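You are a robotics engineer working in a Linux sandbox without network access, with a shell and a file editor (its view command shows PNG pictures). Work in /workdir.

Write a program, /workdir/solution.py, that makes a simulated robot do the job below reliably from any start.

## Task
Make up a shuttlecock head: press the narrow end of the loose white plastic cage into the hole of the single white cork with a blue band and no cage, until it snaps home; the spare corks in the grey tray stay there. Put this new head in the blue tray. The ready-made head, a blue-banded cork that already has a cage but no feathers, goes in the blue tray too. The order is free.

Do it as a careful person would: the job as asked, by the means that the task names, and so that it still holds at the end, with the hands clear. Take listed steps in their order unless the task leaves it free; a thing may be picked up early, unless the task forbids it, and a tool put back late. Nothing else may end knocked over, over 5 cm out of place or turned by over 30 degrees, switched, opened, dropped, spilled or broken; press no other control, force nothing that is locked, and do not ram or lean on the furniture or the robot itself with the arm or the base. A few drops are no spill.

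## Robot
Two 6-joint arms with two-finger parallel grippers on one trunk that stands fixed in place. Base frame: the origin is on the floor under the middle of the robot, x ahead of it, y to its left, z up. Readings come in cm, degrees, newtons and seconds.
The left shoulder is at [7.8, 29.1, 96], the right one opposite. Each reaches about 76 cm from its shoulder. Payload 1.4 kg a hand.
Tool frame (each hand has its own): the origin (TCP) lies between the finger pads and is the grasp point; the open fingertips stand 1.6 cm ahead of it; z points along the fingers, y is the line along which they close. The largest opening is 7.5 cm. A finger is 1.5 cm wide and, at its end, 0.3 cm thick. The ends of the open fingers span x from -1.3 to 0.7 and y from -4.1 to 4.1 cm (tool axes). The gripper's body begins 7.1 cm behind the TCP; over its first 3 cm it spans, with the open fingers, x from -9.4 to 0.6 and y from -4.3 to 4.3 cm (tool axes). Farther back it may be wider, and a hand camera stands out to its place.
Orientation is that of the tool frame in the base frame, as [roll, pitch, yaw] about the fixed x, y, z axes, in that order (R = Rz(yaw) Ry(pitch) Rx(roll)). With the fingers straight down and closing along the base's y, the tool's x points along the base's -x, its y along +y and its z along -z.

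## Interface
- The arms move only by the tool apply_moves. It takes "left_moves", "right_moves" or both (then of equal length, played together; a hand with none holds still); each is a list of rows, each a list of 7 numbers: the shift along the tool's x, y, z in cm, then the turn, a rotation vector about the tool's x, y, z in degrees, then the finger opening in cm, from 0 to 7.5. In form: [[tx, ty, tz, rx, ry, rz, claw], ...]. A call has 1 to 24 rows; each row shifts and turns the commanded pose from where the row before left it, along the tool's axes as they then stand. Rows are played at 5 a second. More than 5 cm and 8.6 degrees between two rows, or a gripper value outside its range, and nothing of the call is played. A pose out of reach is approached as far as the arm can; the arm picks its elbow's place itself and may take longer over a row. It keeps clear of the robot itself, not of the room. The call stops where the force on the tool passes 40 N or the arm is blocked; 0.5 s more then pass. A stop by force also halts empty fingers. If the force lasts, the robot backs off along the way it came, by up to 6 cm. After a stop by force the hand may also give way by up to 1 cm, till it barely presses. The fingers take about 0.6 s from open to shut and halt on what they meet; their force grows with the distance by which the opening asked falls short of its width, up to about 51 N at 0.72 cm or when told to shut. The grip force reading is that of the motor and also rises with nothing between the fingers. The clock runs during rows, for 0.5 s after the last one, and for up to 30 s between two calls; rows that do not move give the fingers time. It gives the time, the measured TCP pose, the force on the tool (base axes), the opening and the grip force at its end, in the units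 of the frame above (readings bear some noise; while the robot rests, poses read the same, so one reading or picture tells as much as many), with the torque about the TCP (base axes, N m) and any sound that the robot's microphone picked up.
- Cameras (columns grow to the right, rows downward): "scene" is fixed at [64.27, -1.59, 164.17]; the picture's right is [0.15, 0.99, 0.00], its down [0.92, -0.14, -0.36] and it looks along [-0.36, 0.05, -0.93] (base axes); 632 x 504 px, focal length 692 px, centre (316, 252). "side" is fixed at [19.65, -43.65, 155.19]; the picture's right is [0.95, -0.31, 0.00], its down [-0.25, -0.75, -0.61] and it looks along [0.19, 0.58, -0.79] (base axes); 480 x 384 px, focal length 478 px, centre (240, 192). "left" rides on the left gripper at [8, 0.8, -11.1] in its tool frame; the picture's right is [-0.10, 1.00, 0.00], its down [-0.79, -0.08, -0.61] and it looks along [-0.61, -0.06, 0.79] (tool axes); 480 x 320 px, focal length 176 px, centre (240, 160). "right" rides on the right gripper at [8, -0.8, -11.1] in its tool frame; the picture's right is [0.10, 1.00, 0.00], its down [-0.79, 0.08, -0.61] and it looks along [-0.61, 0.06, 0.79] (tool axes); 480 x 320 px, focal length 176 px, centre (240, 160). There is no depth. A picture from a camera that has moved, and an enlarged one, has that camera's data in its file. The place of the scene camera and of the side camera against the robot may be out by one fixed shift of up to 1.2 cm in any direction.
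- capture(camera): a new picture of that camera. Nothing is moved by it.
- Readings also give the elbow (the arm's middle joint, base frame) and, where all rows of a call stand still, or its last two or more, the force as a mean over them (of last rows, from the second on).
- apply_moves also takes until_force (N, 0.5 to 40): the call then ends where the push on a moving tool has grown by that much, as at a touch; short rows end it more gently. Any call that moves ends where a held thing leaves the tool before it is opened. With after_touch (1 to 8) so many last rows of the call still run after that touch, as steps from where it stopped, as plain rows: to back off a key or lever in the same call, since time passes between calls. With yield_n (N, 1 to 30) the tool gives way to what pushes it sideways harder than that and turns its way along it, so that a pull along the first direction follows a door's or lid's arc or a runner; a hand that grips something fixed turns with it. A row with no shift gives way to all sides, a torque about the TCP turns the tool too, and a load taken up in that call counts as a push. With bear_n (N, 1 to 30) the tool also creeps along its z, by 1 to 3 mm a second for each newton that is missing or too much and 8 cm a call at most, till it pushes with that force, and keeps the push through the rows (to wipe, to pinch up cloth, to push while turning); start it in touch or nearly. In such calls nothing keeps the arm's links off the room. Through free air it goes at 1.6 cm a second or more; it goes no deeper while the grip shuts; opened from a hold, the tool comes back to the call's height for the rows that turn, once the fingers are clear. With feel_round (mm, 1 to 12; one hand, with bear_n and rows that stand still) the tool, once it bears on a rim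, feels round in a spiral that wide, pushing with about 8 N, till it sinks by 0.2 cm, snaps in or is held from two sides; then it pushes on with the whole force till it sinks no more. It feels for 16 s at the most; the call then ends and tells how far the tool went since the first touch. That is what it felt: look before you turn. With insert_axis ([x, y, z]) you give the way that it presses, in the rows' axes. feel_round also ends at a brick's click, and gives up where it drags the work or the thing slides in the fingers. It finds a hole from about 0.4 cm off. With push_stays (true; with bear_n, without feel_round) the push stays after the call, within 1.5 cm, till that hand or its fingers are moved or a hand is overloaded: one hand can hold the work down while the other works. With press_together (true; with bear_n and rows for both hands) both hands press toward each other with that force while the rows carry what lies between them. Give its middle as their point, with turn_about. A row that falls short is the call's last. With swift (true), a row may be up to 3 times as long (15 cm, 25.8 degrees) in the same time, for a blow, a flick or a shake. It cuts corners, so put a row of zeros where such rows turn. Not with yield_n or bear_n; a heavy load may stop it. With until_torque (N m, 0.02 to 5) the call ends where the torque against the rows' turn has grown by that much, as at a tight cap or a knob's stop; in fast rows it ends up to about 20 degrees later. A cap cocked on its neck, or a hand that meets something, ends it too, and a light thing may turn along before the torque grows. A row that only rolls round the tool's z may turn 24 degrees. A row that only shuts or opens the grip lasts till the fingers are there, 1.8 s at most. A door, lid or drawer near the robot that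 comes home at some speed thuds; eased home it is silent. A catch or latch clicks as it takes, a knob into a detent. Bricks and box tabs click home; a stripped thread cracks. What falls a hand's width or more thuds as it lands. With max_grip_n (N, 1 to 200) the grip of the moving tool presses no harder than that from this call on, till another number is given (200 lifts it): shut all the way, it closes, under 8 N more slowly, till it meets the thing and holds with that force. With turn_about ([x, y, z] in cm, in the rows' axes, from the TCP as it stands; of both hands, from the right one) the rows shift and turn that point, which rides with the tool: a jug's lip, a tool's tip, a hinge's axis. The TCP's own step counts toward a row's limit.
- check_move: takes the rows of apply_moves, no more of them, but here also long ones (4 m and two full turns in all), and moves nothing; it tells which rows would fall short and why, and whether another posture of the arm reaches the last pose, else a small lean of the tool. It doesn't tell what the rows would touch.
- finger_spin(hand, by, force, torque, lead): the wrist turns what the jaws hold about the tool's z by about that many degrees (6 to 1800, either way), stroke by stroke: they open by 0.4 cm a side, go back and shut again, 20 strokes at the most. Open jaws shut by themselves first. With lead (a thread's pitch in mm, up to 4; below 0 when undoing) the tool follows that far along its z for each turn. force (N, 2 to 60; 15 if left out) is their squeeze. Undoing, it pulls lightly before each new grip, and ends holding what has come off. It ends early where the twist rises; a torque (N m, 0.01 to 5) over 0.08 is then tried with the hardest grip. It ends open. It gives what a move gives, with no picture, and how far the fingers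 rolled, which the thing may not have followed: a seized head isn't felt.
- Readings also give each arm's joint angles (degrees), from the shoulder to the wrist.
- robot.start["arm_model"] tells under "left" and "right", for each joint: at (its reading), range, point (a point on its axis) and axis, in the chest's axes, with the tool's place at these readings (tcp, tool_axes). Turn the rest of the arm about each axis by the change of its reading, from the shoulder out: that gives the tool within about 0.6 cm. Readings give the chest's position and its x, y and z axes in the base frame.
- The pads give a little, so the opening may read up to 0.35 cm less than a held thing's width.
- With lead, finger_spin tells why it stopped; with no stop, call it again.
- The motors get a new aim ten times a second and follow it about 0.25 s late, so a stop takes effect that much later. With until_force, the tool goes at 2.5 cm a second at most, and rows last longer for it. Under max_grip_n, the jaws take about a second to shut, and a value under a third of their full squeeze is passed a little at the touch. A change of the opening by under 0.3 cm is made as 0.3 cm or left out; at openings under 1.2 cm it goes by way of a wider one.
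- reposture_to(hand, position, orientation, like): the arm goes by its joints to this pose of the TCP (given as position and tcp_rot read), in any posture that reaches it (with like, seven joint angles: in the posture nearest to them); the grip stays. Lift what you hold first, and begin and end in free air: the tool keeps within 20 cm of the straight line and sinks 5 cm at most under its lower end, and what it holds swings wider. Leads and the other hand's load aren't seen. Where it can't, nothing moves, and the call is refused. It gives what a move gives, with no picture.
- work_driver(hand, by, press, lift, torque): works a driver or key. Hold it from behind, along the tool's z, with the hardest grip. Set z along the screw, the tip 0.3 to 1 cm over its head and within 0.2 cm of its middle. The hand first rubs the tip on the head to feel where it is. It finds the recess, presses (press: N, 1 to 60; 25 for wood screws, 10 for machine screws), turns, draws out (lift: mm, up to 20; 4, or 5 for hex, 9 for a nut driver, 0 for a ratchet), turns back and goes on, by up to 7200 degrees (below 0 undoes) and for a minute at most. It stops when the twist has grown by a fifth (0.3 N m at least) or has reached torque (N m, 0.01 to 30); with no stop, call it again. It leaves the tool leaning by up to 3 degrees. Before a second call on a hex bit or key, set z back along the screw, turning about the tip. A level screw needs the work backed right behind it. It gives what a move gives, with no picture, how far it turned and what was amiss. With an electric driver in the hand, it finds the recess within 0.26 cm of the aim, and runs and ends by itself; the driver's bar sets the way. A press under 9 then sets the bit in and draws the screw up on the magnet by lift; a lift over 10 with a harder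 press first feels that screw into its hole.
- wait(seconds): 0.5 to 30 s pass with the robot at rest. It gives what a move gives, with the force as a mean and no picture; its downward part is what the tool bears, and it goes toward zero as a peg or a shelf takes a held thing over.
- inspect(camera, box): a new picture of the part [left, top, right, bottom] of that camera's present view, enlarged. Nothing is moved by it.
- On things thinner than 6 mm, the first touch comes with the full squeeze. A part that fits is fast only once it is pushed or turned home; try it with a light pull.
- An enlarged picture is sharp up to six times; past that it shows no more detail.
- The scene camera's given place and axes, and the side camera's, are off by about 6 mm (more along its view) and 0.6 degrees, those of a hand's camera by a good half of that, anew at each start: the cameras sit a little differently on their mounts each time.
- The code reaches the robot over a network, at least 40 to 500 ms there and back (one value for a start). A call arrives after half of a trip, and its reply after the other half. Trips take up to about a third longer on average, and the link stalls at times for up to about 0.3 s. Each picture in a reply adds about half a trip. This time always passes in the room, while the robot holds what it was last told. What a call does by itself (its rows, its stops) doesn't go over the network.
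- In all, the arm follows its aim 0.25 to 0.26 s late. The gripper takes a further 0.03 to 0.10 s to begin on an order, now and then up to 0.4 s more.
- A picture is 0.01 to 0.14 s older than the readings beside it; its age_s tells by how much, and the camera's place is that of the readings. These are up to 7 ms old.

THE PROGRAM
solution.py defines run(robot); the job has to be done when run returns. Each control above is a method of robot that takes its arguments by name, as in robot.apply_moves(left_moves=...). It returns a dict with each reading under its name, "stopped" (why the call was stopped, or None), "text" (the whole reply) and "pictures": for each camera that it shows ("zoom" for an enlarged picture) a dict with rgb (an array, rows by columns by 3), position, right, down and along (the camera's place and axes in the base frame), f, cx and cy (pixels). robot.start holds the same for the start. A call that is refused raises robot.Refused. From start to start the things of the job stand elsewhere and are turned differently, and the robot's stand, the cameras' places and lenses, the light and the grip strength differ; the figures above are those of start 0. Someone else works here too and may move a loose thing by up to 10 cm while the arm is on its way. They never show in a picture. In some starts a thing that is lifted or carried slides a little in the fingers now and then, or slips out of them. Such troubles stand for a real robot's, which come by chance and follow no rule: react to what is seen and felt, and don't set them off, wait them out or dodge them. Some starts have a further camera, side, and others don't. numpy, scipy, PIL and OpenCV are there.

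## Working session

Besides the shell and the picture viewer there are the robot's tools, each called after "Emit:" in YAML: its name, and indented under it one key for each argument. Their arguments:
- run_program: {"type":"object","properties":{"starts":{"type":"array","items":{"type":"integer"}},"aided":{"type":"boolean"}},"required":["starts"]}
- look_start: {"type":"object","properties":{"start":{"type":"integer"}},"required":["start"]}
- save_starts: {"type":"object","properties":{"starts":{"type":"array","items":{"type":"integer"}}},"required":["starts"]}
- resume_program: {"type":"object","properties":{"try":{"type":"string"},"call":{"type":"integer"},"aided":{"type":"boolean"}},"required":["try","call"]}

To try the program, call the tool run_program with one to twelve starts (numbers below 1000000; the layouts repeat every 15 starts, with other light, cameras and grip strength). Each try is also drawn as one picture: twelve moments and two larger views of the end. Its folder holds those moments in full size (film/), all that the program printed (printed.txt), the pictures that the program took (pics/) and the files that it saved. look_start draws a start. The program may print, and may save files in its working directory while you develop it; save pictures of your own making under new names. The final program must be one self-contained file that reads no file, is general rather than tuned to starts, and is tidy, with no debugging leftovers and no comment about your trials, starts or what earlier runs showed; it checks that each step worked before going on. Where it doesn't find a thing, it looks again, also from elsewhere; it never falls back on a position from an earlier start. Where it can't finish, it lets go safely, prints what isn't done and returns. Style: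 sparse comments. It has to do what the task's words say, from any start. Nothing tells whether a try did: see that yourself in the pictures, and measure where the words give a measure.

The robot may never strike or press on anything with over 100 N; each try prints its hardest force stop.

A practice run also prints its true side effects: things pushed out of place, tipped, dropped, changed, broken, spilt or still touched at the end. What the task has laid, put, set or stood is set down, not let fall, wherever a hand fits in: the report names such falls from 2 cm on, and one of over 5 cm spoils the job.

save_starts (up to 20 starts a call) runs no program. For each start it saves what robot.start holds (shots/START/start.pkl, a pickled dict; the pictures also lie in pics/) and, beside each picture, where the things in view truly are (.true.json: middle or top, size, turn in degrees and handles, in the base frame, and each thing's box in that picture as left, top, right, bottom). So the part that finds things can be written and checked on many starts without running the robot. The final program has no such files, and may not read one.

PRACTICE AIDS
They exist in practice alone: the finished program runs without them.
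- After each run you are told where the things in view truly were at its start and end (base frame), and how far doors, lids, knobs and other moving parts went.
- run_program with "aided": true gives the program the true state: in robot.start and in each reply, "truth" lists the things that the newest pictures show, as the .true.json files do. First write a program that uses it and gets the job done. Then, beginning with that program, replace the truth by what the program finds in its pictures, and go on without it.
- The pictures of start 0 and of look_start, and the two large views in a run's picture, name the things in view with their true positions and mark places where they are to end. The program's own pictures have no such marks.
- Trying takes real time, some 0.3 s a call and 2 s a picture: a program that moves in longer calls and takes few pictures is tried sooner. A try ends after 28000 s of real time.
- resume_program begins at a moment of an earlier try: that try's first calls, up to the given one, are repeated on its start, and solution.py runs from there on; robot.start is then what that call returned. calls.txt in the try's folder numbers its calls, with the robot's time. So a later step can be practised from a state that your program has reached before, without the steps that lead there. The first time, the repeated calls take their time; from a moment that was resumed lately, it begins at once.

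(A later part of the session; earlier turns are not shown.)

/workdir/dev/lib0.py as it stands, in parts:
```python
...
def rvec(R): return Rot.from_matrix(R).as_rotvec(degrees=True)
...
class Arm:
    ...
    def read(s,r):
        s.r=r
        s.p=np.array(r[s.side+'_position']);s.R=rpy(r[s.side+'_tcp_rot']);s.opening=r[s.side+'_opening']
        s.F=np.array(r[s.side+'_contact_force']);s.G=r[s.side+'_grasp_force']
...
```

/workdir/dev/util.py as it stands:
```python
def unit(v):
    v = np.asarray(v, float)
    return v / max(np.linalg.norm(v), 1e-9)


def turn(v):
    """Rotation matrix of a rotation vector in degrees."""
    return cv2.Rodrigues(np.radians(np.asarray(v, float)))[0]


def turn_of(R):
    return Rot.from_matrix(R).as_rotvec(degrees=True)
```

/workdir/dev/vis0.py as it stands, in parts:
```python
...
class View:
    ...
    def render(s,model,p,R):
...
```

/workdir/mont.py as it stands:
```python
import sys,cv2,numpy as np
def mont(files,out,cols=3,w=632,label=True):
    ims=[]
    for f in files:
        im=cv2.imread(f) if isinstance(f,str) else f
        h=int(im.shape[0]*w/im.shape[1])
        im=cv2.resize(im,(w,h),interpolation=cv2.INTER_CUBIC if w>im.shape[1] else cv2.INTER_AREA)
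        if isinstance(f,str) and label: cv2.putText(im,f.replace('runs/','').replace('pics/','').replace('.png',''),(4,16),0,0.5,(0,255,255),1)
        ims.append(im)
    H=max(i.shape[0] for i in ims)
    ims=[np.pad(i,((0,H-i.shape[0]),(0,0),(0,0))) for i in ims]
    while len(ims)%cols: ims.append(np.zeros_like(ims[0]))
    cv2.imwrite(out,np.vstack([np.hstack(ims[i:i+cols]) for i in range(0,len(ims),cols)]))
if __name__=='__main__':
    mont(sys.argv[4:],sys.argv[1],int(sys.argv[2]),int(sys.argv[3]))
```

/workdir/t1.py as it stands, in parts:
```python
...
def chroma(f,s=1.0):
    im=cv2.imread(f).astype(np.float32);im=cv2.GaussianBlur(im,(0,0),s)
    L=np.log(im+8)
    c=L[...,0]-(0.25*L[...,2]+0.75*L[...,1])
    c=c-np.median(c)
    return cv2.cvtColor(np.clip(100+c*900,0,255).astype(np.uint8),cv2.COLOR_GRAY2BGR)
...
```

Emit:
run_program:
  starts: [3,10]

```text
start 3: the program ran to its end; ended at 260 s after 282 calls; force stops 0; side effects: none; picture: runs/007_start3/film.png
truly, at the start (base frame, cm): blue-banded cork middle [41.6, 8.1, 76.1], turned 46.0 degrees; heads tray middle [36.7, -20.3, 76.7], turned 37.0 degrees; head cork middle [57.3, 11.1, 76.3], turned 84.0 degrees; stalk frame middle [45.0, 15.0, 77.0], turned -90.0 degrees; stalk frame middle [57.6, 13.7, 76.6], turned 84.0 degrees; clear tape roll middle [57.7, -5.2, 75.7], turned -90.0 degrees; feather middle [46.7, 43.0, 76.1], turned -140.0 degrees; feather middle [47.7, 43.1, 76.2], turned -145.0 degrees; feather middle [61.9, -22.0, 75.2], turned -98.0 degrees; feather middle [46.0, 43.3, 75.2], turned -170.0 degrees; feather middle [46.2, 45.0, 75.2], turned -172.0 degrees; feather middle [63.5, -21.7, 75.3], turned -85.0 degrees; black-banded cork middle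 [65.4, 5.1, 76.2], turned -31.0 degrees; feather middle [50.0, 43.8, 75.9], turned 173.0 degrees; cork band middle [66.1, 4.6, 76.4], turned -31.0 degrees; feather middle [44.1, 47.5, 76.1], turned -122.0 degrees
truly, at the end (base frame, cm): blue-banded cork middle [41.6, 8.1, 76.1], turned 46.0 degrees; heads tray middle [36.7, -20.3, 76.7], turned 37.0 degrees; head cork middle [57.3, 11.1, 76.3], turned 84.0 degrees; stalk frame middle [45.0, 15.0, 77.0], turned -90.0 degrees; stalk frame middle [57.6, 13.7, 76.6], turned 84.0 degrees; clear tape roll middle [57.7, -5.2, 75.7], turned -90.0 degrees; black-banded cork middle [65.4, 5.1, 76.2], turned -31.0 degrees; bare cork middle [64.4, -0.5, 76.3], turned -90.0 degrees; cork band middle [66.1, 4.6, 76.4], turned -31.0 degrees; feather middle [46.7, 43.0, 76.1], turned -140.0 degrees; feather middle [47.7, 43.1, 76.2], turned -145.0 degrees; feather middle [46.0, 43.3, 75.2], turned -170.0 degrees; feather middle [50.0, 43.8, 75.9], turned 173.0 degrees; feather middle [46.2, 45.0, 75.2], turned -172.0 degrees; feather middle [50.2, 44.9, 75.7], turned -177.0 degrees; feather middle [47.7, 44.9, 76.0], turned 165.0 degrees
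joint 0 cm/deg [-0.38 -0.63 -0.  ] other 0.69 12 -2 7 19 0 5 26 16 9 0 2 1 0 9 34 0 13 3 13 10 -9 2 -4 -1 -12 6 4 -11 -1 -11 -10 0 -7 -13 -1 -10 -15 -2 -25 -5 0 0 -9 -20 0 -12 0 -7 1 0 7 4 2 12 3 2
joint 1 cm/deg [-0.19  0.12 -0.7 ] other 0.17 5 -4 16 6 8 20 5 -1 38 27 -1 7 24 -1 0 -4 10 31 2 1 -3 0 5 1 -3 6 -8 -3 -7 1 0 -3 -4 -1 -3 2 -30 -3 -15 -15 2 0 -25 0 -6 -24 -21 2 1 -1 0 -5 3 1 10 0
joint 2 cm/deg [-0.52  0.32 -0.43] other 0.12 0 12 -1 10 1 31 1 4 19 -1 1 18 18 16 1 19 16 1 32 -4 1 1 -22 2 -7 -19 -19 -3 1 -16 -1 -32 -10 3 -18 -12 -3 -1 -42 -10 -11 1 -15 -16 -1 -25 -8 2 -3 1 -1 1 39 -2 8 1
joint 3 cm/deg [-0.36  0.22 -0.04] other 0.20 47 0 3 0 0 11 68 5 4 0 -5 3 0 0 0 65 0 -2 14 0 0 -1 -13 -31 -51 11 1 6 0 1 -1 -27 1 -3 2 0 2 -10 -54 0 0 0 0 1 -32 1 0 -21 -2 1 6 0 -2 0 38 4
joint 4 cm/deg [0.15 0.25 0.  ] other 0.23 -2 7 31 -46 54 17 -32 7 0 5 0 22 0 -8 15 17 0 0 0 20 2 0 -11 12 -8 -8 6 -11 -8 0 4 0 0 9 -17 0 -8 -12 0 -19 3 -8 -13 -15 8 0 -57 24 0 -9 16 3 -4 7 -19 25

start 10: the program ran to its end; ended at 224 s after 282 calls; force stops 0; side effects: none; picture: runs/007_start10/film.png
truly, at the start (base frame, cm): blue-banded cork middle [46.5, 14.4, 76.1], turned 74.0 degrees; heads tray middle [37.9, -13.5, 76.7], turned 116.0 degrees; head cork middle [57.3, 16.1, 76.3], turned 84.0 degrees; stalk frame middle [45.0, 20.0, 77.0], turned -90.0 degrees; clear tape roll middle [57.7, -0.1, 75.7], turned -90.0 degrees; feather middle [61.9, -17.0, 75.2], turned -98.0 degrees; stalk frame middle [57.6, 18.7, 76.6], turned 84.0 degrees; feather middle [63.5, -16.7, 75.3], turned -85.0 degrees; bare cork middle [64.4, 4.6, 76.3], turned -90.0 degrees; feather middle [46.6, 48.0, 76.1], turned -140.0 degrees; feather middle [47.6, 48.1, 76.2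], turned -145.0 degrees; feather middle [45.9, 48.3, 75.2], turned -170.0 degrees
truly, at the end (base frame, cm): blue-banded cork middle [46.5, 14.4, 76.1], turned 74.0 degrees; heads tray middle [37.9, -13.5, 76.7], turned 116.0 degrees; head cork middle [57.3, 16.1, 76.3], turned 84.0 degrees; stalk frame middle [45.0, 20.0, 77.0], turned -90.0 degrees; clear tape roll middle [57.7, -0.1, 75.7], turned -90.0 degrees; stalk frame middle [57.6, 18.7, 76.6], turned 84.0 degrees; bare cork middle [64.4, 4.6, 76.3], turned -90.0 degrees; black-banded cork middle [65.4, 10.1, 76.2], turned -31.0 degrees; cork band middle [66.1, 9.6, 76.4], turned -31.0 degrees; feather middle [61.9, -17.0, 75.2], turned -98.0 degrees; feather middle [63.5, -16.7, 75.3], turned -85.0 degrees; white feather middle [78.9, 2.5, 75.8], turned -100.0 degrees; loose cork band middle [72.0, -14.1, 75.3], turned -85.0 degrees; white feather middle [79.5, 2.3, 75.5], turned -100.0 degrees; white feather middle [80.4, 2.9, 79.0], turned -100.0 degrees; white feather middle [80.3, 2.0, 75.4], turned -100.0 degrees
joint 0 cm/deg [-0.38 -0.63 -0.  ] other 0.40 17 0 3 18 0 20 0 19 0 22 0 3 4 20 11 9 10 8 7 -1 0 0 -5 -3 -9 0 -5 -3 2 -10 -4 -3 -16 0 -2 -22 -4 -17 0 -25 1 -9 -7 -6 0 -8 -25 0 0 2 1 8 10 5 2 12
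joint 1 cm/deg [-0.19  0.12 -0.7 ] other 0.16 0 0 4 46 -2 21 -1 1 -1 41 0 25 17 -1 6 0 4 12 0 36 11 -2 -2 -1 1 -22 3 -6 -1 2 0 -2 2 -3 1 -2 -35 -3 -20 2 -2 -24 -36 3 -13 -1 -7 -1 -1 0 -1 0 7 5 1 16
joint 2 cm/deg [-0.52  0.32 -0.43] other 0.15 0 1 3 7 0 18 10 31 8 2 1 36 2 7 48 3 11 0 1 8 1 4 -3 -1 -33 -5 -6 -5 -11 -44 1 -2 -2 -26 1 -2 -23 -1 -25 -2 -18 -1 -1 -36 0 -10 -17 -22 14 -1 1 4 2 32 1 0
joint 3 cm/deg [-0.36  0.22 -0.04] other 0.18 53 2 0 2 3 0 49 9 0 33 0 0 1 23 1 0 1 22 0 0 0 3 0 -5 1 1 -36 -1 0 0 -62 1 0 0 0 -14 -5 0 0 0 -64 1 0 -1 0 -13 1 0 -3 1 0 8 1 2 0 0
joint 4 cm/deg [0.15 0.25 0.  ] other 0.25 -4 5 2 37 -17 8 0 0 0 5 25 -2 9 0 9 0 -8 15 0 18 0 0 0 -8 10 -12 0 0 -11 -5 3 -20 16 0 -5 -3 -31 8 0 0 -17 -6 0 0 -16 -8 0 -24 0 0 8 -23 17 5 0 14
```

```bash
cd /workdir; cat > dev/vis1.py <<'E'
from scipy.optimize import least_squares
G=dict(peg_r=.55,peg=.52,floor_r=1.24,cup_z=.78,cup_r=1.36,ring_z=3.15,ring_r=1.85,top_r=1.92,top_z=3.48,rib_r0=1.18,rib_r1=1.85,rib_w=.14,
       w_floor=2.0,w_cup=.7,w_ring=1.5,w_rib=1.5,w_lip=1.5,w_peg=1.0,lip_w=.1,
       cork_r=1.3,band_r=1.325,band0=.08,band1=.48,tan_r=1.1,hole_r=.58,cork_h=2.3)
CAGE,WHITE,BLUE,TAN,HOLE=range(5)
def band(r0,z0,r1,z1,step,kind,weight=1.0,like=None):
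    a0,b0,a1,b1=like or (r0,z0,r1,z1)
    m=max(1,int(np.ceil(np.hypot(a1-a0,b1-b0)/step)));out=[]
    for i,t in enumerate((np.arange(m)+.5)/m):
        r,z=r0+t*(r1-r0),z0+t*(z1-z0);n=max(4,int(np.ceil(2*np.pi*(a0+t*(a1-a0))/step)))
        a=(np.arange(n)+.38*i)*2*np.pi/n;c,s=np.cos(a),np.sin(a);o=np.ones(n);k=weight*2*np.pi*r/n/m
        out.append(np.stack([r*c,r*s,z*o,k*(z1-z0)*c,k*(z1-z0)*s,k*(r0-r1)*o,0*o,kind*o],1))
    return np.vstack(out)
def cage_bands(g):
    return [(0,.04,g['floor_r'],.04,CAGE,g['w_floor']),(g['peg_r'],-g['peg'],g['peg_r'],0,CAGE,g['w_peg']),(0,-g['peg'],g['peg_r'],-g['peg'],CAGE,g['w_peg']),
      (g['floor_r'],0,g['cup_r'],g['cup_z'],CAGE,g['w_cup']),(g['ring_r'],g['ring_z'],g['top_r'],g['top_z'],CAGE,g['w_ring']),
      (g['top_r']-g['lip_w']/2,g['top_z'],g['top_r']+g['lip_w']/2,g['top_z'],CAGE,g['w_lip']),
      (g['ring_r']-g['lip_w']/2,g['ring_z'],g['ring_r']+g['lip_w']/2,g['ring_z'],CAGE,g['w_lip'])]
def cork_bands(g):
    r=g['cork_r'];a=np.linspace(0,np.pi/2,7);dome=np.stack([r*np.sin(a),-g['cork_h']+r-r*np.cos(a)],1)
    return [(*dome[i],*dome[i+1],WHITE,1) for i in range(6)]+[(r,-g['cork_h']+r,r,-g['band1'],WHITE,1),(g['band_r'],-g['band1'],g['band_r'],-g['band0'],BLUE,1),
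            (r,-g['band0'],r,0,WHITE,1),(r,0,g['tan_r'],0,WHITE,1),(g['tan_r'],0,g['hole_r'],0,TAN,1),(g['hole_r'],0,0,0,HOLE,1)]
def make_model(kind,step,g=G):
    parts=[]
    for k,fn in(('cork',cage_bands),('cage',cork_bands)):
        if kind!=k:parts+=[band(*b[:4],step,b[4],b[5],l[:4]) for b,l in zip(fn(g),fn(G))]
    if kind!='cork':
        n=int(3.3/step);t=(np.arange(n)+.5)/n;r=g['rib_r0']+t*(g['rib_r1']-g['rib_r0']);z=t*3.38
        for a in np.arange(8)*np.pi/4:
            for dr,ds in ((1,0),(-1,0),(0,1),(0,-1)):
                rr=r+dr*g['rib_w']/3;ss=ds*g['rib_w']/3
                parts.append(np.stack([rr*np.cos(a)-ss*np.sin(a),rr*np.sin(a)+ss*np.cos(a),z,0*t,0*t,0*t,0*t+g['w_rib']*.14*3.4/n/4,0*t+CAGE],1))
    return np.vstack(parts)
_M={}
def model(kind,step):
    k=(kind,round(step,3))
    if k not in _M:_M[k]=make_model(*k)
    return _M[k]
MID=dict(cage=1.6,cork=-.6,head=.7);HALF=dict(cage=3.1,cork=2.1,head=4.)
class Obs:
    def __init__(s,pic,kind,p,R,n,extra=0,other=None):
        s.v=v=View(pic,p+R[:,2]*MID[kind],HALF[kind]+extra,n);s.kind=kind
        s.other=None if other is None else v.render(model(other[0],v.step*.7),other[1],other[2])
        grey=np.abs(v.chroma)<.13
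        dark=cv2.dilate(((v.lum<.4)&grey).astype(np.uint8),np.ones((5,5)))>0
        s.lin=v.chroma*np.maximum(v.lum,.4)
        if kind=='cage':
            s.W=~dark&(cv2.dilate((~grey).astype(np.uint8),np.ones((3,3)))==0)
            if other is not None:s.W&=s.other[...,1:].sum(2)<.1
        else:
            s.W=~dark
        s.u,s.w=[a[s.W]/n-.5 for a in np.indices((n,n))]
    def res(s,M,p,R):
        m=s.v.render(M,p,R)[s.W];one=np.ones(len(m))
        if s.kind=='cage':
            A=np.c_[m[:,0],one,s.u,s.w];y=s.v.chroma[s.W];c=np.linalg.lstsq(A,y,rcond=None)[0];c[0]=max(c[0],.03);s.c=c
            return (A@c-y)/.01
        cage=m[:,0] if s.other is None else s.other[...,0][s.W];k=1-cage
        A=np.c_[m[:,1:]*k[:,None],cage,m[:,2:]*cage[:,None],m[:,2]*k*s.u,m[:,2]*k*s.w,one];y=s.lin[s.W]
        prior=np.array([.07,.5,-.35,-.15,.06,.1,-.07,-.03,0,0,0])
        c=prior+np.linalg.solve(A.T@A+.3*np.eye(11),A.T@(y-A@prior));s.c=c
        return (A@c-y)/.025
def moved(kind,p,R,x):
    R1=turn(x[3:6]*25)@R;return p+(R[:,2]-R1[:,2])*MID[kind]+x[:3],R1
def fit(pic,kind,p,R,levels=((24,.6),(48,.3),(100,0)),other=None):
    for n,extra in levels:
        o=Obs(pic,kind,p,R,n,extra,other);M=model(kind,o.v.step*.7)
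        res=lambda x:np.r_[o.res(M,*moved(kind,p,R,x)),x[3:]*(3 if n<50 else .3),(x[3:]@R[:,2])*(100 if kind=='cork' else 0)]
        jac=lambda x:np.stack([(res(x+e)-res(x-e))/(2*e.max()) for e in np.eye(6)*o.v.step*.4],1)
        r=least_squares(res,np.zeros(6),jac,max_nfev=15,loss='soft_l1',ftol=1e-4);p,R=moved(kind,p,R,r.x)
    o.e=np.sqrt(np.mean(r.fun**2))
    return p,R,o
E
sed -n '/^def camera_axes/,$p' dev/vis0.py >> dev/vis1.py
cat > t6.py <<'E'
exec(open('dev/lib0.py').read());exec(open('dev/util.py').read());exec(open('dev/vis1.py').read())
from scipy.ndimage import center_of_mass
from scipy.sparse import lil_matrix
from mont import mont
F=[]
for run in('004_start3','004_start10'):
    d=pickle.load(open(f'runs/{run}/data.pkl','rb'));c=np.array([t for t in d['truth'] if t['name']=='stalk frame' and t['tilt']<5][0]['centre'])
    k=np.array([t for t in d['truth'] if t['name']=='blue-banded cork'][0]['centre'])
    for i in (0,1,2,3,4,5,6,7,10,11):
        for kind,j,X in(('cage',0,c),('cork',1,k)):
            pic=d['D'][i]['zs'][j]
            if kind=='cage':
                if i>7:continue
                v=View(pic,X,5,40);m=(v.chroma>.02)&(v.lum>.6)&(v.chroma<.1);p=X-[0,0,1.48]
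            else:
                v=View(pic,X+[0,0,1.15],3.5,40);m=(v.chroma<-.15);p=X+[0,0,1.15]
            if m.sum()<5:continue
            cy,cx=center_of_mass(m)
            p=p+(cx-19.5)*v.step*v.A[0]+(cy-19.5)*v.step*v.A[1]
            p,R,o=fit(pic,kind,p,np.eye(3));print(run,i,kind,p-X,rvec(R),round(o.e,2),o.c)
            if o.e<(.9 if kind=='cage' else 1.0) and np.linalg.norm(rvec(R))<8:F.append((pic,kind,p,R,run,i))
pickle.dump(F,open('v/F.pkl','wb'))
for kind,names in(('cage','peg_r floor_r cup_z cup_r ring_z ring_r top_z rib_r0 rib_r1 rib_w w_floor w_cup w_ring w_rib w_lip w_peg lip_w'.split()),('cork','band0 band1 tan_r hole_r cork_h cork_r'.split())):
    S=[(Obs(pic,kind,p,R,110),p,R) for pic,k,p,R,_,_ in F if k==kind];st=S[0][0].v.step*.7
    g=dict(G);X=np.zeros((len(S),6))
    for it in range(6):
        M=make_model(kind,st,g);dM=[]
        for n in names:
            h=.1 if n[:2]=='w_' else .015
            dM.append((make_model(kind,st,{**g,n:g[n]+h}),make_model(kind,st,{**g,n:g[n]-h}),h))
        N=len(names);H=np.eye(N+6*len(S))*3;b=np.zeros(len(H));tot=0
        for i,(o,p,R) in enumerate(S):
            P=moved(kind,p,R,X[i]);r=o.res(M,*P);w=1/np.sqrt(1+r*r);tot+=np.mean(r*r)
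            J=np.stack([(o.res(a,*P)-o.res(bb,*P))/(2*h) for a,bb,h in dM]+[(o.res(M,*moved(kind,p,R,X[i]+e))-o.res(M,*moved(kind,p,R,X[i]-e)))/.04 for e in np.eye(6)*.02],1)
            ix=np.r_[np.arange(N),N+6*i+np.arange(6)];H[np.ix_(ix,ix)]+=J.T@(J*w[:,None]);b[ix]-=J.T@(r*w)
        dx=np.linalg.solve(H,b)
        for n,e in zip(names,dx):g[n]+=e
        X+=dx[N:].reshape(-1,6)
    print(kind,np.sqrt(tot/len(S)),{n:round(float(g[n]),3) for n in names})
E
time python3 t6.py
```

```text
004_start3 0 cage [ 0.48 -0.92 -1.64] [-3.02 -2.35 -0.59] 0.3 [ 0.05 -0.    0.   -0.  ]
004_start3 0 cork [ 0.18 -0.62  1.74] [-2.48 -2.41 -0.06] 0.84 [ 0.08  0.49 -0.2  -0.12  0.06  0.1  -0.07 -0.03  0.05  0.18  0.  ]
004_start3 1 cage [ 0.36 -0.67 -1.7 ] [-2.81 -2.61 -0.69] 0.29 [ 0.06 -0.    0.   -0.  ]
004_start3 1 cork [ 0.06 -0.4   1.55] [-1.6  -1.86 -0.06] 0.84 [ 0.07  0.47 -0.21 -0.13  0.06  0.1  -0.07 -0.03 -0.06  0.31  0.  ]
004_start3 2 cage [ 0.18 -1.05 -1.74] [-3.55 -2.03 -1.11] 0.26 [ 0.05 -0.    0.01 -0.  ]
004_start3 2 cork [-0.07 -0.69  1.43] [-2.25 -1.3   0.  ] 0.83 [ 0.08  0.5  -0.2  -0.12  0.06  0.1  -0.07 -0.03 -0.12  0.29  0.  ]
004_start3 3 cage [ 0.36 -0.56 -1.5 ] [-2.35 -2.64 -0.55] 0.27 [ 0.05 -0.    0.   -0.  ]
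004_start3 3 cork [ 0.05 -0.39  1.93] [-3.81 -5.   -0.08] 0.73 [ 0.1   1.12 -0.21 -0.14  0.06  0.1  -0.07 -0.03 -0.04  0.12  0.  ]
004_start3 4 cage [ 0.39 -0.9  -1.21] [-2.17 -2.47 -1.88] 0.32 [ 0.05 -0.    0.   -0.01]
004_start3 4 cork [-0.16 -0.61  1.86] [-1.39 -0.93 -0.08] 1.19 [ 0.08  0.55 -0.27 -0.18  0.06  0.1  -0.07 -0.03 -0.51  0.67 -0.  ]
004_start3 5 cage [ 0.2  -0.86 -0.74] [-1.3  -2.27 -2.01] 1.35 [ 0.04  0.    0.03 -0.01]
004_start3 5 cork [-0.38 -0.64  2.07] [-1.37 -1.46  0.02] 0.82 [ 0.05  0.43 -0.18 -0.12  0.06  0.1  -0.07 -0.03 -0.17 -0.03 -0.  ]
004_start3 6 cage [ 0.22 -1.09 -1.98] [-2.83 -1.94 -1.11] 0.28 [ 0.05 -0.    0.   -0.  ]
004_start3 6 cork [-0.15 -0.95  1.34] [-2.76 -0.61 -0.11] 0.77 [ 0.06  0.48 -0.21 -0.13  0.06  0.1  -0.07 -0.03  0.24  0.44  0.  ]
004_start3 7 cage [ 0.13 -1.25 -2.05] [-3.36 -1.98 -1.02] 0.26 [ 0.05 -0.    0.01 -0.  ]
004_start3 7 cork [-0.21 -0.94  1.34] [-2.17 -0.79 -0.15] 0.85 [ 0.07  0.44 -0.21 -0.14  0.06  0.1  -0.07 -0.03 -0.3   0.27  0.  ]
004_start3 10 cork [-0.26 -0.06  1.23] [-0.65  2.96  0.03] 0.87 [ 0.06  0.4  -0.2  -0.11  0.06  0.1  -0.07 -0.03  0.04 -0.14  0.  ]
004_start3 11 cork [-0.38 -0.21  1.18] [-1.84  1.97  0.  ] 0.74 [ 0.06  0.35 -0.21 -0.12  0.06  0.1  -0.07 -0.03 -0.41 -0.11  0.  ]
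004_start10 0 cage [-0.22  0.19 -1.5 ] [0.32 0.77 0.64] 0.47 [ 0.06 -0.    0.   -0.  ]
004_start10 0 cork [-0.36  0.31  1.61] [ 1.59  2.71 -0.1 ] 0.85 [ 0.07  0.36 -0.21 -0.12  0.06  0.1  -0.07 -0.03 -0.16  0.35 -0.  ]
004_start10 1 cage [-0.14  0.09 -1.55] [0.27 0.69 0.62] 0.38 [ 0.05 -0.    0.   -0.  ]
004_start10 1 cork [-0.26  0.18  1.41] [0.83 3.11 0.01] 1.02 [ 0.07  0.37 -0.21 -0.13  0.06  0.1  -0.07 -0.03 -0.5   0.48 -0.  ]
004_start10 2 cage [-0.17  0.03 -1.45] [-0.1   0.93  0.26] 0.72 [ 0.05 -0.    0.01 -0.  ]
004_start10 2 cork [-0.24  0.26  1.48] [1.81 1.67 0.1 ] 0.91 [ 0.07  0.39 -0.21 -0.13  0.06  0.1  -0.07 -0.03 -0.56  0.12 -0.  ]
004_start10 3 cage [-0.1   0.21 -1.59] [0.52 0.75 0.59] 0.39 [ 0.05 -0.    0.   -0.  ]
004_start10 3 cork [-0.18  0.2   1.39] [0.27 3.04 0.06] 0.7 [ 0.06  0.41 -0.18 -0.11  0.06  0.1  -0.07 -0.03  0.12  0.08  0.  ]
004_start10 4 cage [ 0.08  0.06 -1.85] [0.17 0.89 0.18] 0.38 [ 0.05 -0.    0.   -0.  ]
004_start10 4 cork [-0.19  0.15  1.05] [0.97 2.08 0.  ] 0.72 [ 0.06  0.39 -0.17 -0.1   0.06  0.1  -0.07 -0.03 -0.25  0.08 -0.  ]
004_start10 5 cage [ 1.89 -1.7   0.61] [-21.92  -1.32   4.88] 2.34 [0.03 0.02 0.1  0.02]
004_start10 5 cork [-2.61 -0.85  3.33] [ -6.78 -86.4    1.52] 1.66 [ 0.02  0.02  0.01 -0.17  0.06  0.1  -0.07 -0.03 -0.03 -0.09 -0.01]
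004_start10 6 cage [-0.14  0.04 -1.44] [0.72 0.92 0.59] 0.37 [ 0.05 -0.    0.   -0.  ]
004_start10 6 cork [-0.23  0.02  1.48] [0.68 3.03 0.01] 0.78 [ 0.06  0.44 -0.21 -0.13  0.06  0.1  -0.07 -0.03  0.07  0.38 -0.  ]
004_start10 7 cage [-0.15  0.04 -1.35] [0.38 0.75 0.2 ] 0.34 [ 0.06 -0.    0.   -0.  ]
004_start10 7 cork [-0.21  0.14  1.57] [2.15 2.22 0.07] 0.81 [ 0.07  0.4  -0.21 -0.14  0.06  0.1  -0.07 -0.03 -0.39  0.14 -0.  ]
004_start10 10 cork [-0.39 -0.05  1.44] [-2.51  0.13  0.08] 0.89 [ 0.06  0.34 -0.22 -0.1   0.06  0.1  -0.07 -0.03 -0.31  0.03 -0.  ]
004_start10 11 cork [-0.43 -0.02  1.6 ] [-2.42 -0.43  0.01] 0.77 [ 0.06  0.34 -0.2  -0.09  0.06  0.1  -0.07 -0.03 -0.15  0.17 -0.  ]
cage 0.35705800213836847 {'peg_r': 0.617, 'floor_r': 1.213, 'cup_z': 0.988, 'cup_r': 1.341, 'ring_z': 3.051, 'ring_r': 1.828, 'top_z': 3.419, 'rib_r0': 1.108, 'rib_r1': 1.873, 'rib_w': 0.205, 'w_floor': 2.605, 'w_cup': 0.506, 'w_ring': 1.698, 'w_rib': 1.307, 'w_lip': 0.811, 'w_peg': 2.3, 'lip_w': 0.142}
cork 0.5797906605584625 {'band0': -0.001, 'band1': 0.47, 'tan_r': 1.126, 'hole_r': 0.587, 'cork_h': 2.179, 'cork_r': 1.354}
real	0m30.086s
user	0m47.694s
sys	0m2.883s
```

```bash
cd /workdir; ls -la . dev runs; cat dev/lib0.py dev/util.py dev/kin.py
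```

```text
.:
total 76
drwxr-xr-x  8 agent agent 4096 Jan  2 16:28 .
drwxr-xr-x 22 root  root  4096 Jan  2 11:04 ..
drwxr-xr-x  2 agent agent 4096 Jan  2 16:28 dev
-rw-r--r--  1 agent agent  806 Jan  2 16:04 mont.py
drwxr-xr-x  2 agent agent 4096 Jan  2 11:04 pics
drwxr-xr-x 10 agent agent 4096 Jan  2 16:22 runs
-rw-r--r--  1 agent agent  293 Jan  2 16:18 sh.sh
drwxr-xr-x 22 agent agent 4096 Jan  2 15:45 shots
-rw-r--r--  1 agent agent 5553 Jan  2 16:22 solution.py
drwxr-xr-x  3 agent agent 4096 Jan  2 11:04 start0
-rw-r--r--  1 agent agent  649 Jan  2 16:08 t1.py
-rw-r--r--  1 agent agent  817 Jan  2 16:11 t2.py
-rw-r--r--  1 agent agent  647 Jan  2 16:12 t3.py
-rw-r--r--  1 agent agent 1895 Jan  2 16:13 t4.py
-rw-r--r--  1 agent agent 1208 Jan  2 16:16 t5.py
-rw-r--r--  1 agent agent 2441 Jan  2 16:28 t6.py
-rw-r--r--  1 agent agent  760 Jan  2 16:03 tr.py
drwxr-xr-x  2 agent agent 4096 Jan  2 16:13 v

dev:
total 60
drwxr-xr-x 2 agent agent 4096 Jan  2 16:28 .
drwxr-xr-x 8 agent agent 4096 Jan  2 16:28 ..
-rw-r--r-- 1 agent agent  973 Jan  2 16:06 e1.py
-rw-r--r-- 1 agent agent 1273 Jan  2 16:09 e2.py
-rw-r--r-- 1 agent agent 1466 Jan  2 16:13 e3.py
-rw-r--r-- 1 agent agent 2290 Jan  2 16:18 e4.py
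-rw-r--r-- 1 agent agent  747 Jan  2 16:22 e5.py
-rw-r--r-- 1 agent agent 1720 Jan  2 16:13 fit0.py
-rw-r--r-- 1 agent agent 1856 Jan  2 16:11 kin.py
-rw-r--r-- 1 agent agent 2656 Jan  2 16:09 lib0.py
-rw-r--r-- 1 agent agent  294 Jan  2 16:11 util.py
-rw-r--r-- 1 agent agent 4269 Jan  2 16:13 vis0.py
-rw-r--r-- 1 agent agent 6444 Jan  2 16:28 vis1.py

runs:
total 40
drwxr-xr-x 10 agent agent 4096 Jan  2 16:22 .
drwxr-xr-x  8 agent agent 4096 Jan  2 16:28 ..
drwxr-xr-x  4 agent agent 4096 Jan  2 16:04 002_start3
drwxr-xr-x  4 agent agent 4096 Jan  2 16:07 003_start3
drwxr-xr-x  4 agent agent 4096 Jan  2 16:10 004_start10
drwxr-xr-x  4 agent agent 4096 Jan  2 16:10 004_start3
drwxr-xr-x  4 agent agent 4096 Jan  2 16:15 005_start3
drwxr-xr-x  4 agent agent 4096 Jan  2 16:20 006_start3
drwxr-xr-x  4 agent agent 4096 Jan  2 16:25 007_start10
drwxr-xr-x  4 agent agent 4096 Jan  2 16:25 007_start3
import numpy as np, pickle, time, cv2
from scipy.spatial.transform import Rotation as Rot
np.set_printoptions(precision=2,suppress=True,linewidth=200)
def proj(p,X):
    d=np.asarray(X,float)-p['position']
    z=d@p['along']
    return np.stack([p['cx']+p['f']*(d@p['right'])/z,p['cy']+p['f']*(d@p['down'])/z],-1)
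def rpy(a): return Rot.from_euler('xyz',a,degrees=True).as_matrix()
def rv(v): return Rot.from_rotvec(v,degrees=True).as_matrix()
def rvec(R): return Rot.from_matrix(R).as_rotvec(degrees=True)
DOWN=np.diag([-1.,1,-1])
def down(yaw=0,lean=0): return rv([0,0,yaw])@rv([0,lean,0])@DOWN
LOG=[]
class Arm:
    def __init__(s,robot,side):
        s.robot,s.side=robot,side
        s.read(robot.start); s.pc,s.Rc=s.p.copy(),s.R.copy(); s.claw=min(7.5,round(s.opening,1))
    def read(s,r):
        s.r=r
        s.p=np.array(r[s.side+'_position']);s.R=rpy(r[s.side+'_tcp_rot']);s.opening=r[s.side+'_opening']
        s.F=np.array(r[s.side+'_contact_force']);s.G=r[s.side+'_grasp_force']
    def rows(s,p,R,claw,step=3,turn=7,n=None):
        w=rvec(s.Rc.T@R); d=p-s.pc
        n=n or max(1,int(np.ceil(max(np.linalg.norm(d)/step,np.linalg.norm(w)/turn))))
        out=[];Rk=s.Rc
        for i in range(n):
            out.append([*map(float,Rk.T@d/n),*map(float,w/n),float(claw)]);Rk=Rk@rv(w/n)
        return out
    def go(s,p=None,R=None,claw=None,hold=0,step=3,turn=7,n=None,tag='',**kw):
        p=s.pc if p is None else np.array(p,float);R=s.Rc if R is None else R
        s.claw=s.claw if claw is None else claw
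        rows=s.rows(p,R,s.claw,step,turn,n)+[[0,0,0,0,0,0,s.claw]]*hold
        for i in range(0,len(rows),24):
            r=s.robot.apply_moves(**{s.side+'_moves':rows[i:i+24]},**kw)
        s.pc,s.Rc=p.copy(),R.copy();s.read(r)
        extra=[l for l in r['text'].split('\n') if not l.startswith(('left_','right_','chest','time'))]
        print(f"[{r['time']:.1f}] {s.side} {tag} cmd{s.pc} err{s.p-s.pc} rot{rvec(s.R@s.Rc.T)} F{s.F} M{r[s.side+'_moment']} open {s.opening} G {s.G} stop {r['stopped']} {[e for e in extra if 'joints allow' not in e]}")
        LOG.append({k:v for k,v in r.items() if k!='pictures'})
        return r
def things(r,name): return [t for t in r.get('truth',[]) if t['name']==name]
def show(r,names=('blue-banded cork','stalk frame','head cork')):
    print('    truth:','; '.join(f"{t['name']} {t['centre']} y{t['yaw']} t{t['tilt']}" for t in r.get('truth',[]) if t['name'] in names))
def zoom(robot,cam,pic,X,k=6):
    H,W=pic['rgb'].shape[:2];u,v=proj(pic,X);w,h=W/k,H/k
    l=int(np.clip(u-w/2,0,W-w));t=int(np.clip(v-h/2,0,H-h))
    return robot.inspect(camera=cam,box=[l,t,int(l+w),int(t+h)])
def unit(v):
    v = np.asarray(v, float)
    return v / max(np.linalg.norm(v), 1e-9)


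def turn(v):
    """Rotation matrix of a rotation vector in degrees."""
    return cv2.Rodrigues(np.radians(np.asarray(v, float)))[0]


def turn_of(R):
    return Rot.from_matrix(R).as_rotvec(degrees=True)
class Chain:
    """Kinematics of one arm in the base frame."""

    def __init__(self, start, side):
        m = start["arm_model"][side]
        axes, origin = np.array(start["chest axes"], float).T, np.array(start["chest position"], float)
        self.used = [i for i, (lo, hi) in enumerate(m["range"]) if hi > lo]
        self.q0 = np.array(m["at"], float)[self.used]
        self.lo, self.hi = np.array(m["range"], float)[self.used].T
        self.points = np.array(m["point"], float)[self.used] @ axes.T + origin
        self.axes = np.array([unit(a) for a in np.array(m["axis"], float)[self.used] @ axes.T])
        self.p0 = axes @ np.array(m["tcp"], float) + origin
        self.R0 = Rot.from_matrix(axes @ np.array(m["tool_axes"], float).T).as_matrix()

    def forward(self, q):
        R, t, points, axes = np.eye(3), np.zeros(3), [], []
        for a, c, d in zip(self.axes, self.points, q - self.q0):
            points.append(R @ c + t)
            axes.append(R @ a)
            R = R @ turn(a * d)
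            t = points[-1] - R @ c
        p, points, axes = R @ self.p0 + t, np.array(points), np.array(axes)
        J = np.vstack([np.radians(np.cross(axes, p - points)).T, axes.T])
        return p, R @ self.R0, J, points

    def inverse(self, p, R, q):
        """Joint angles near q for a pose, and how far they stay from their ends (negative: out of reach)."""
        q = np.array(q, float)
        for _ in range(40):
            p1, R1, J, _ = self.forward(q)
            e = np.r_[p - p1, turn_of(R @ R1.T)]
            if np.abs(e).max() < 0.01:
                return q, float(min((q - self.lo).min(), (self.hi - q).min(), q[2] - 18))
            step = np.linalg.solve(J.T @ J + 1e-4 * np.eye(len(q)), J.T @ e)
            q += step * min(1, 25 / np.abs(step).max())
            q[2] = max(q[2], 1.0)
        return q, -99.0
```

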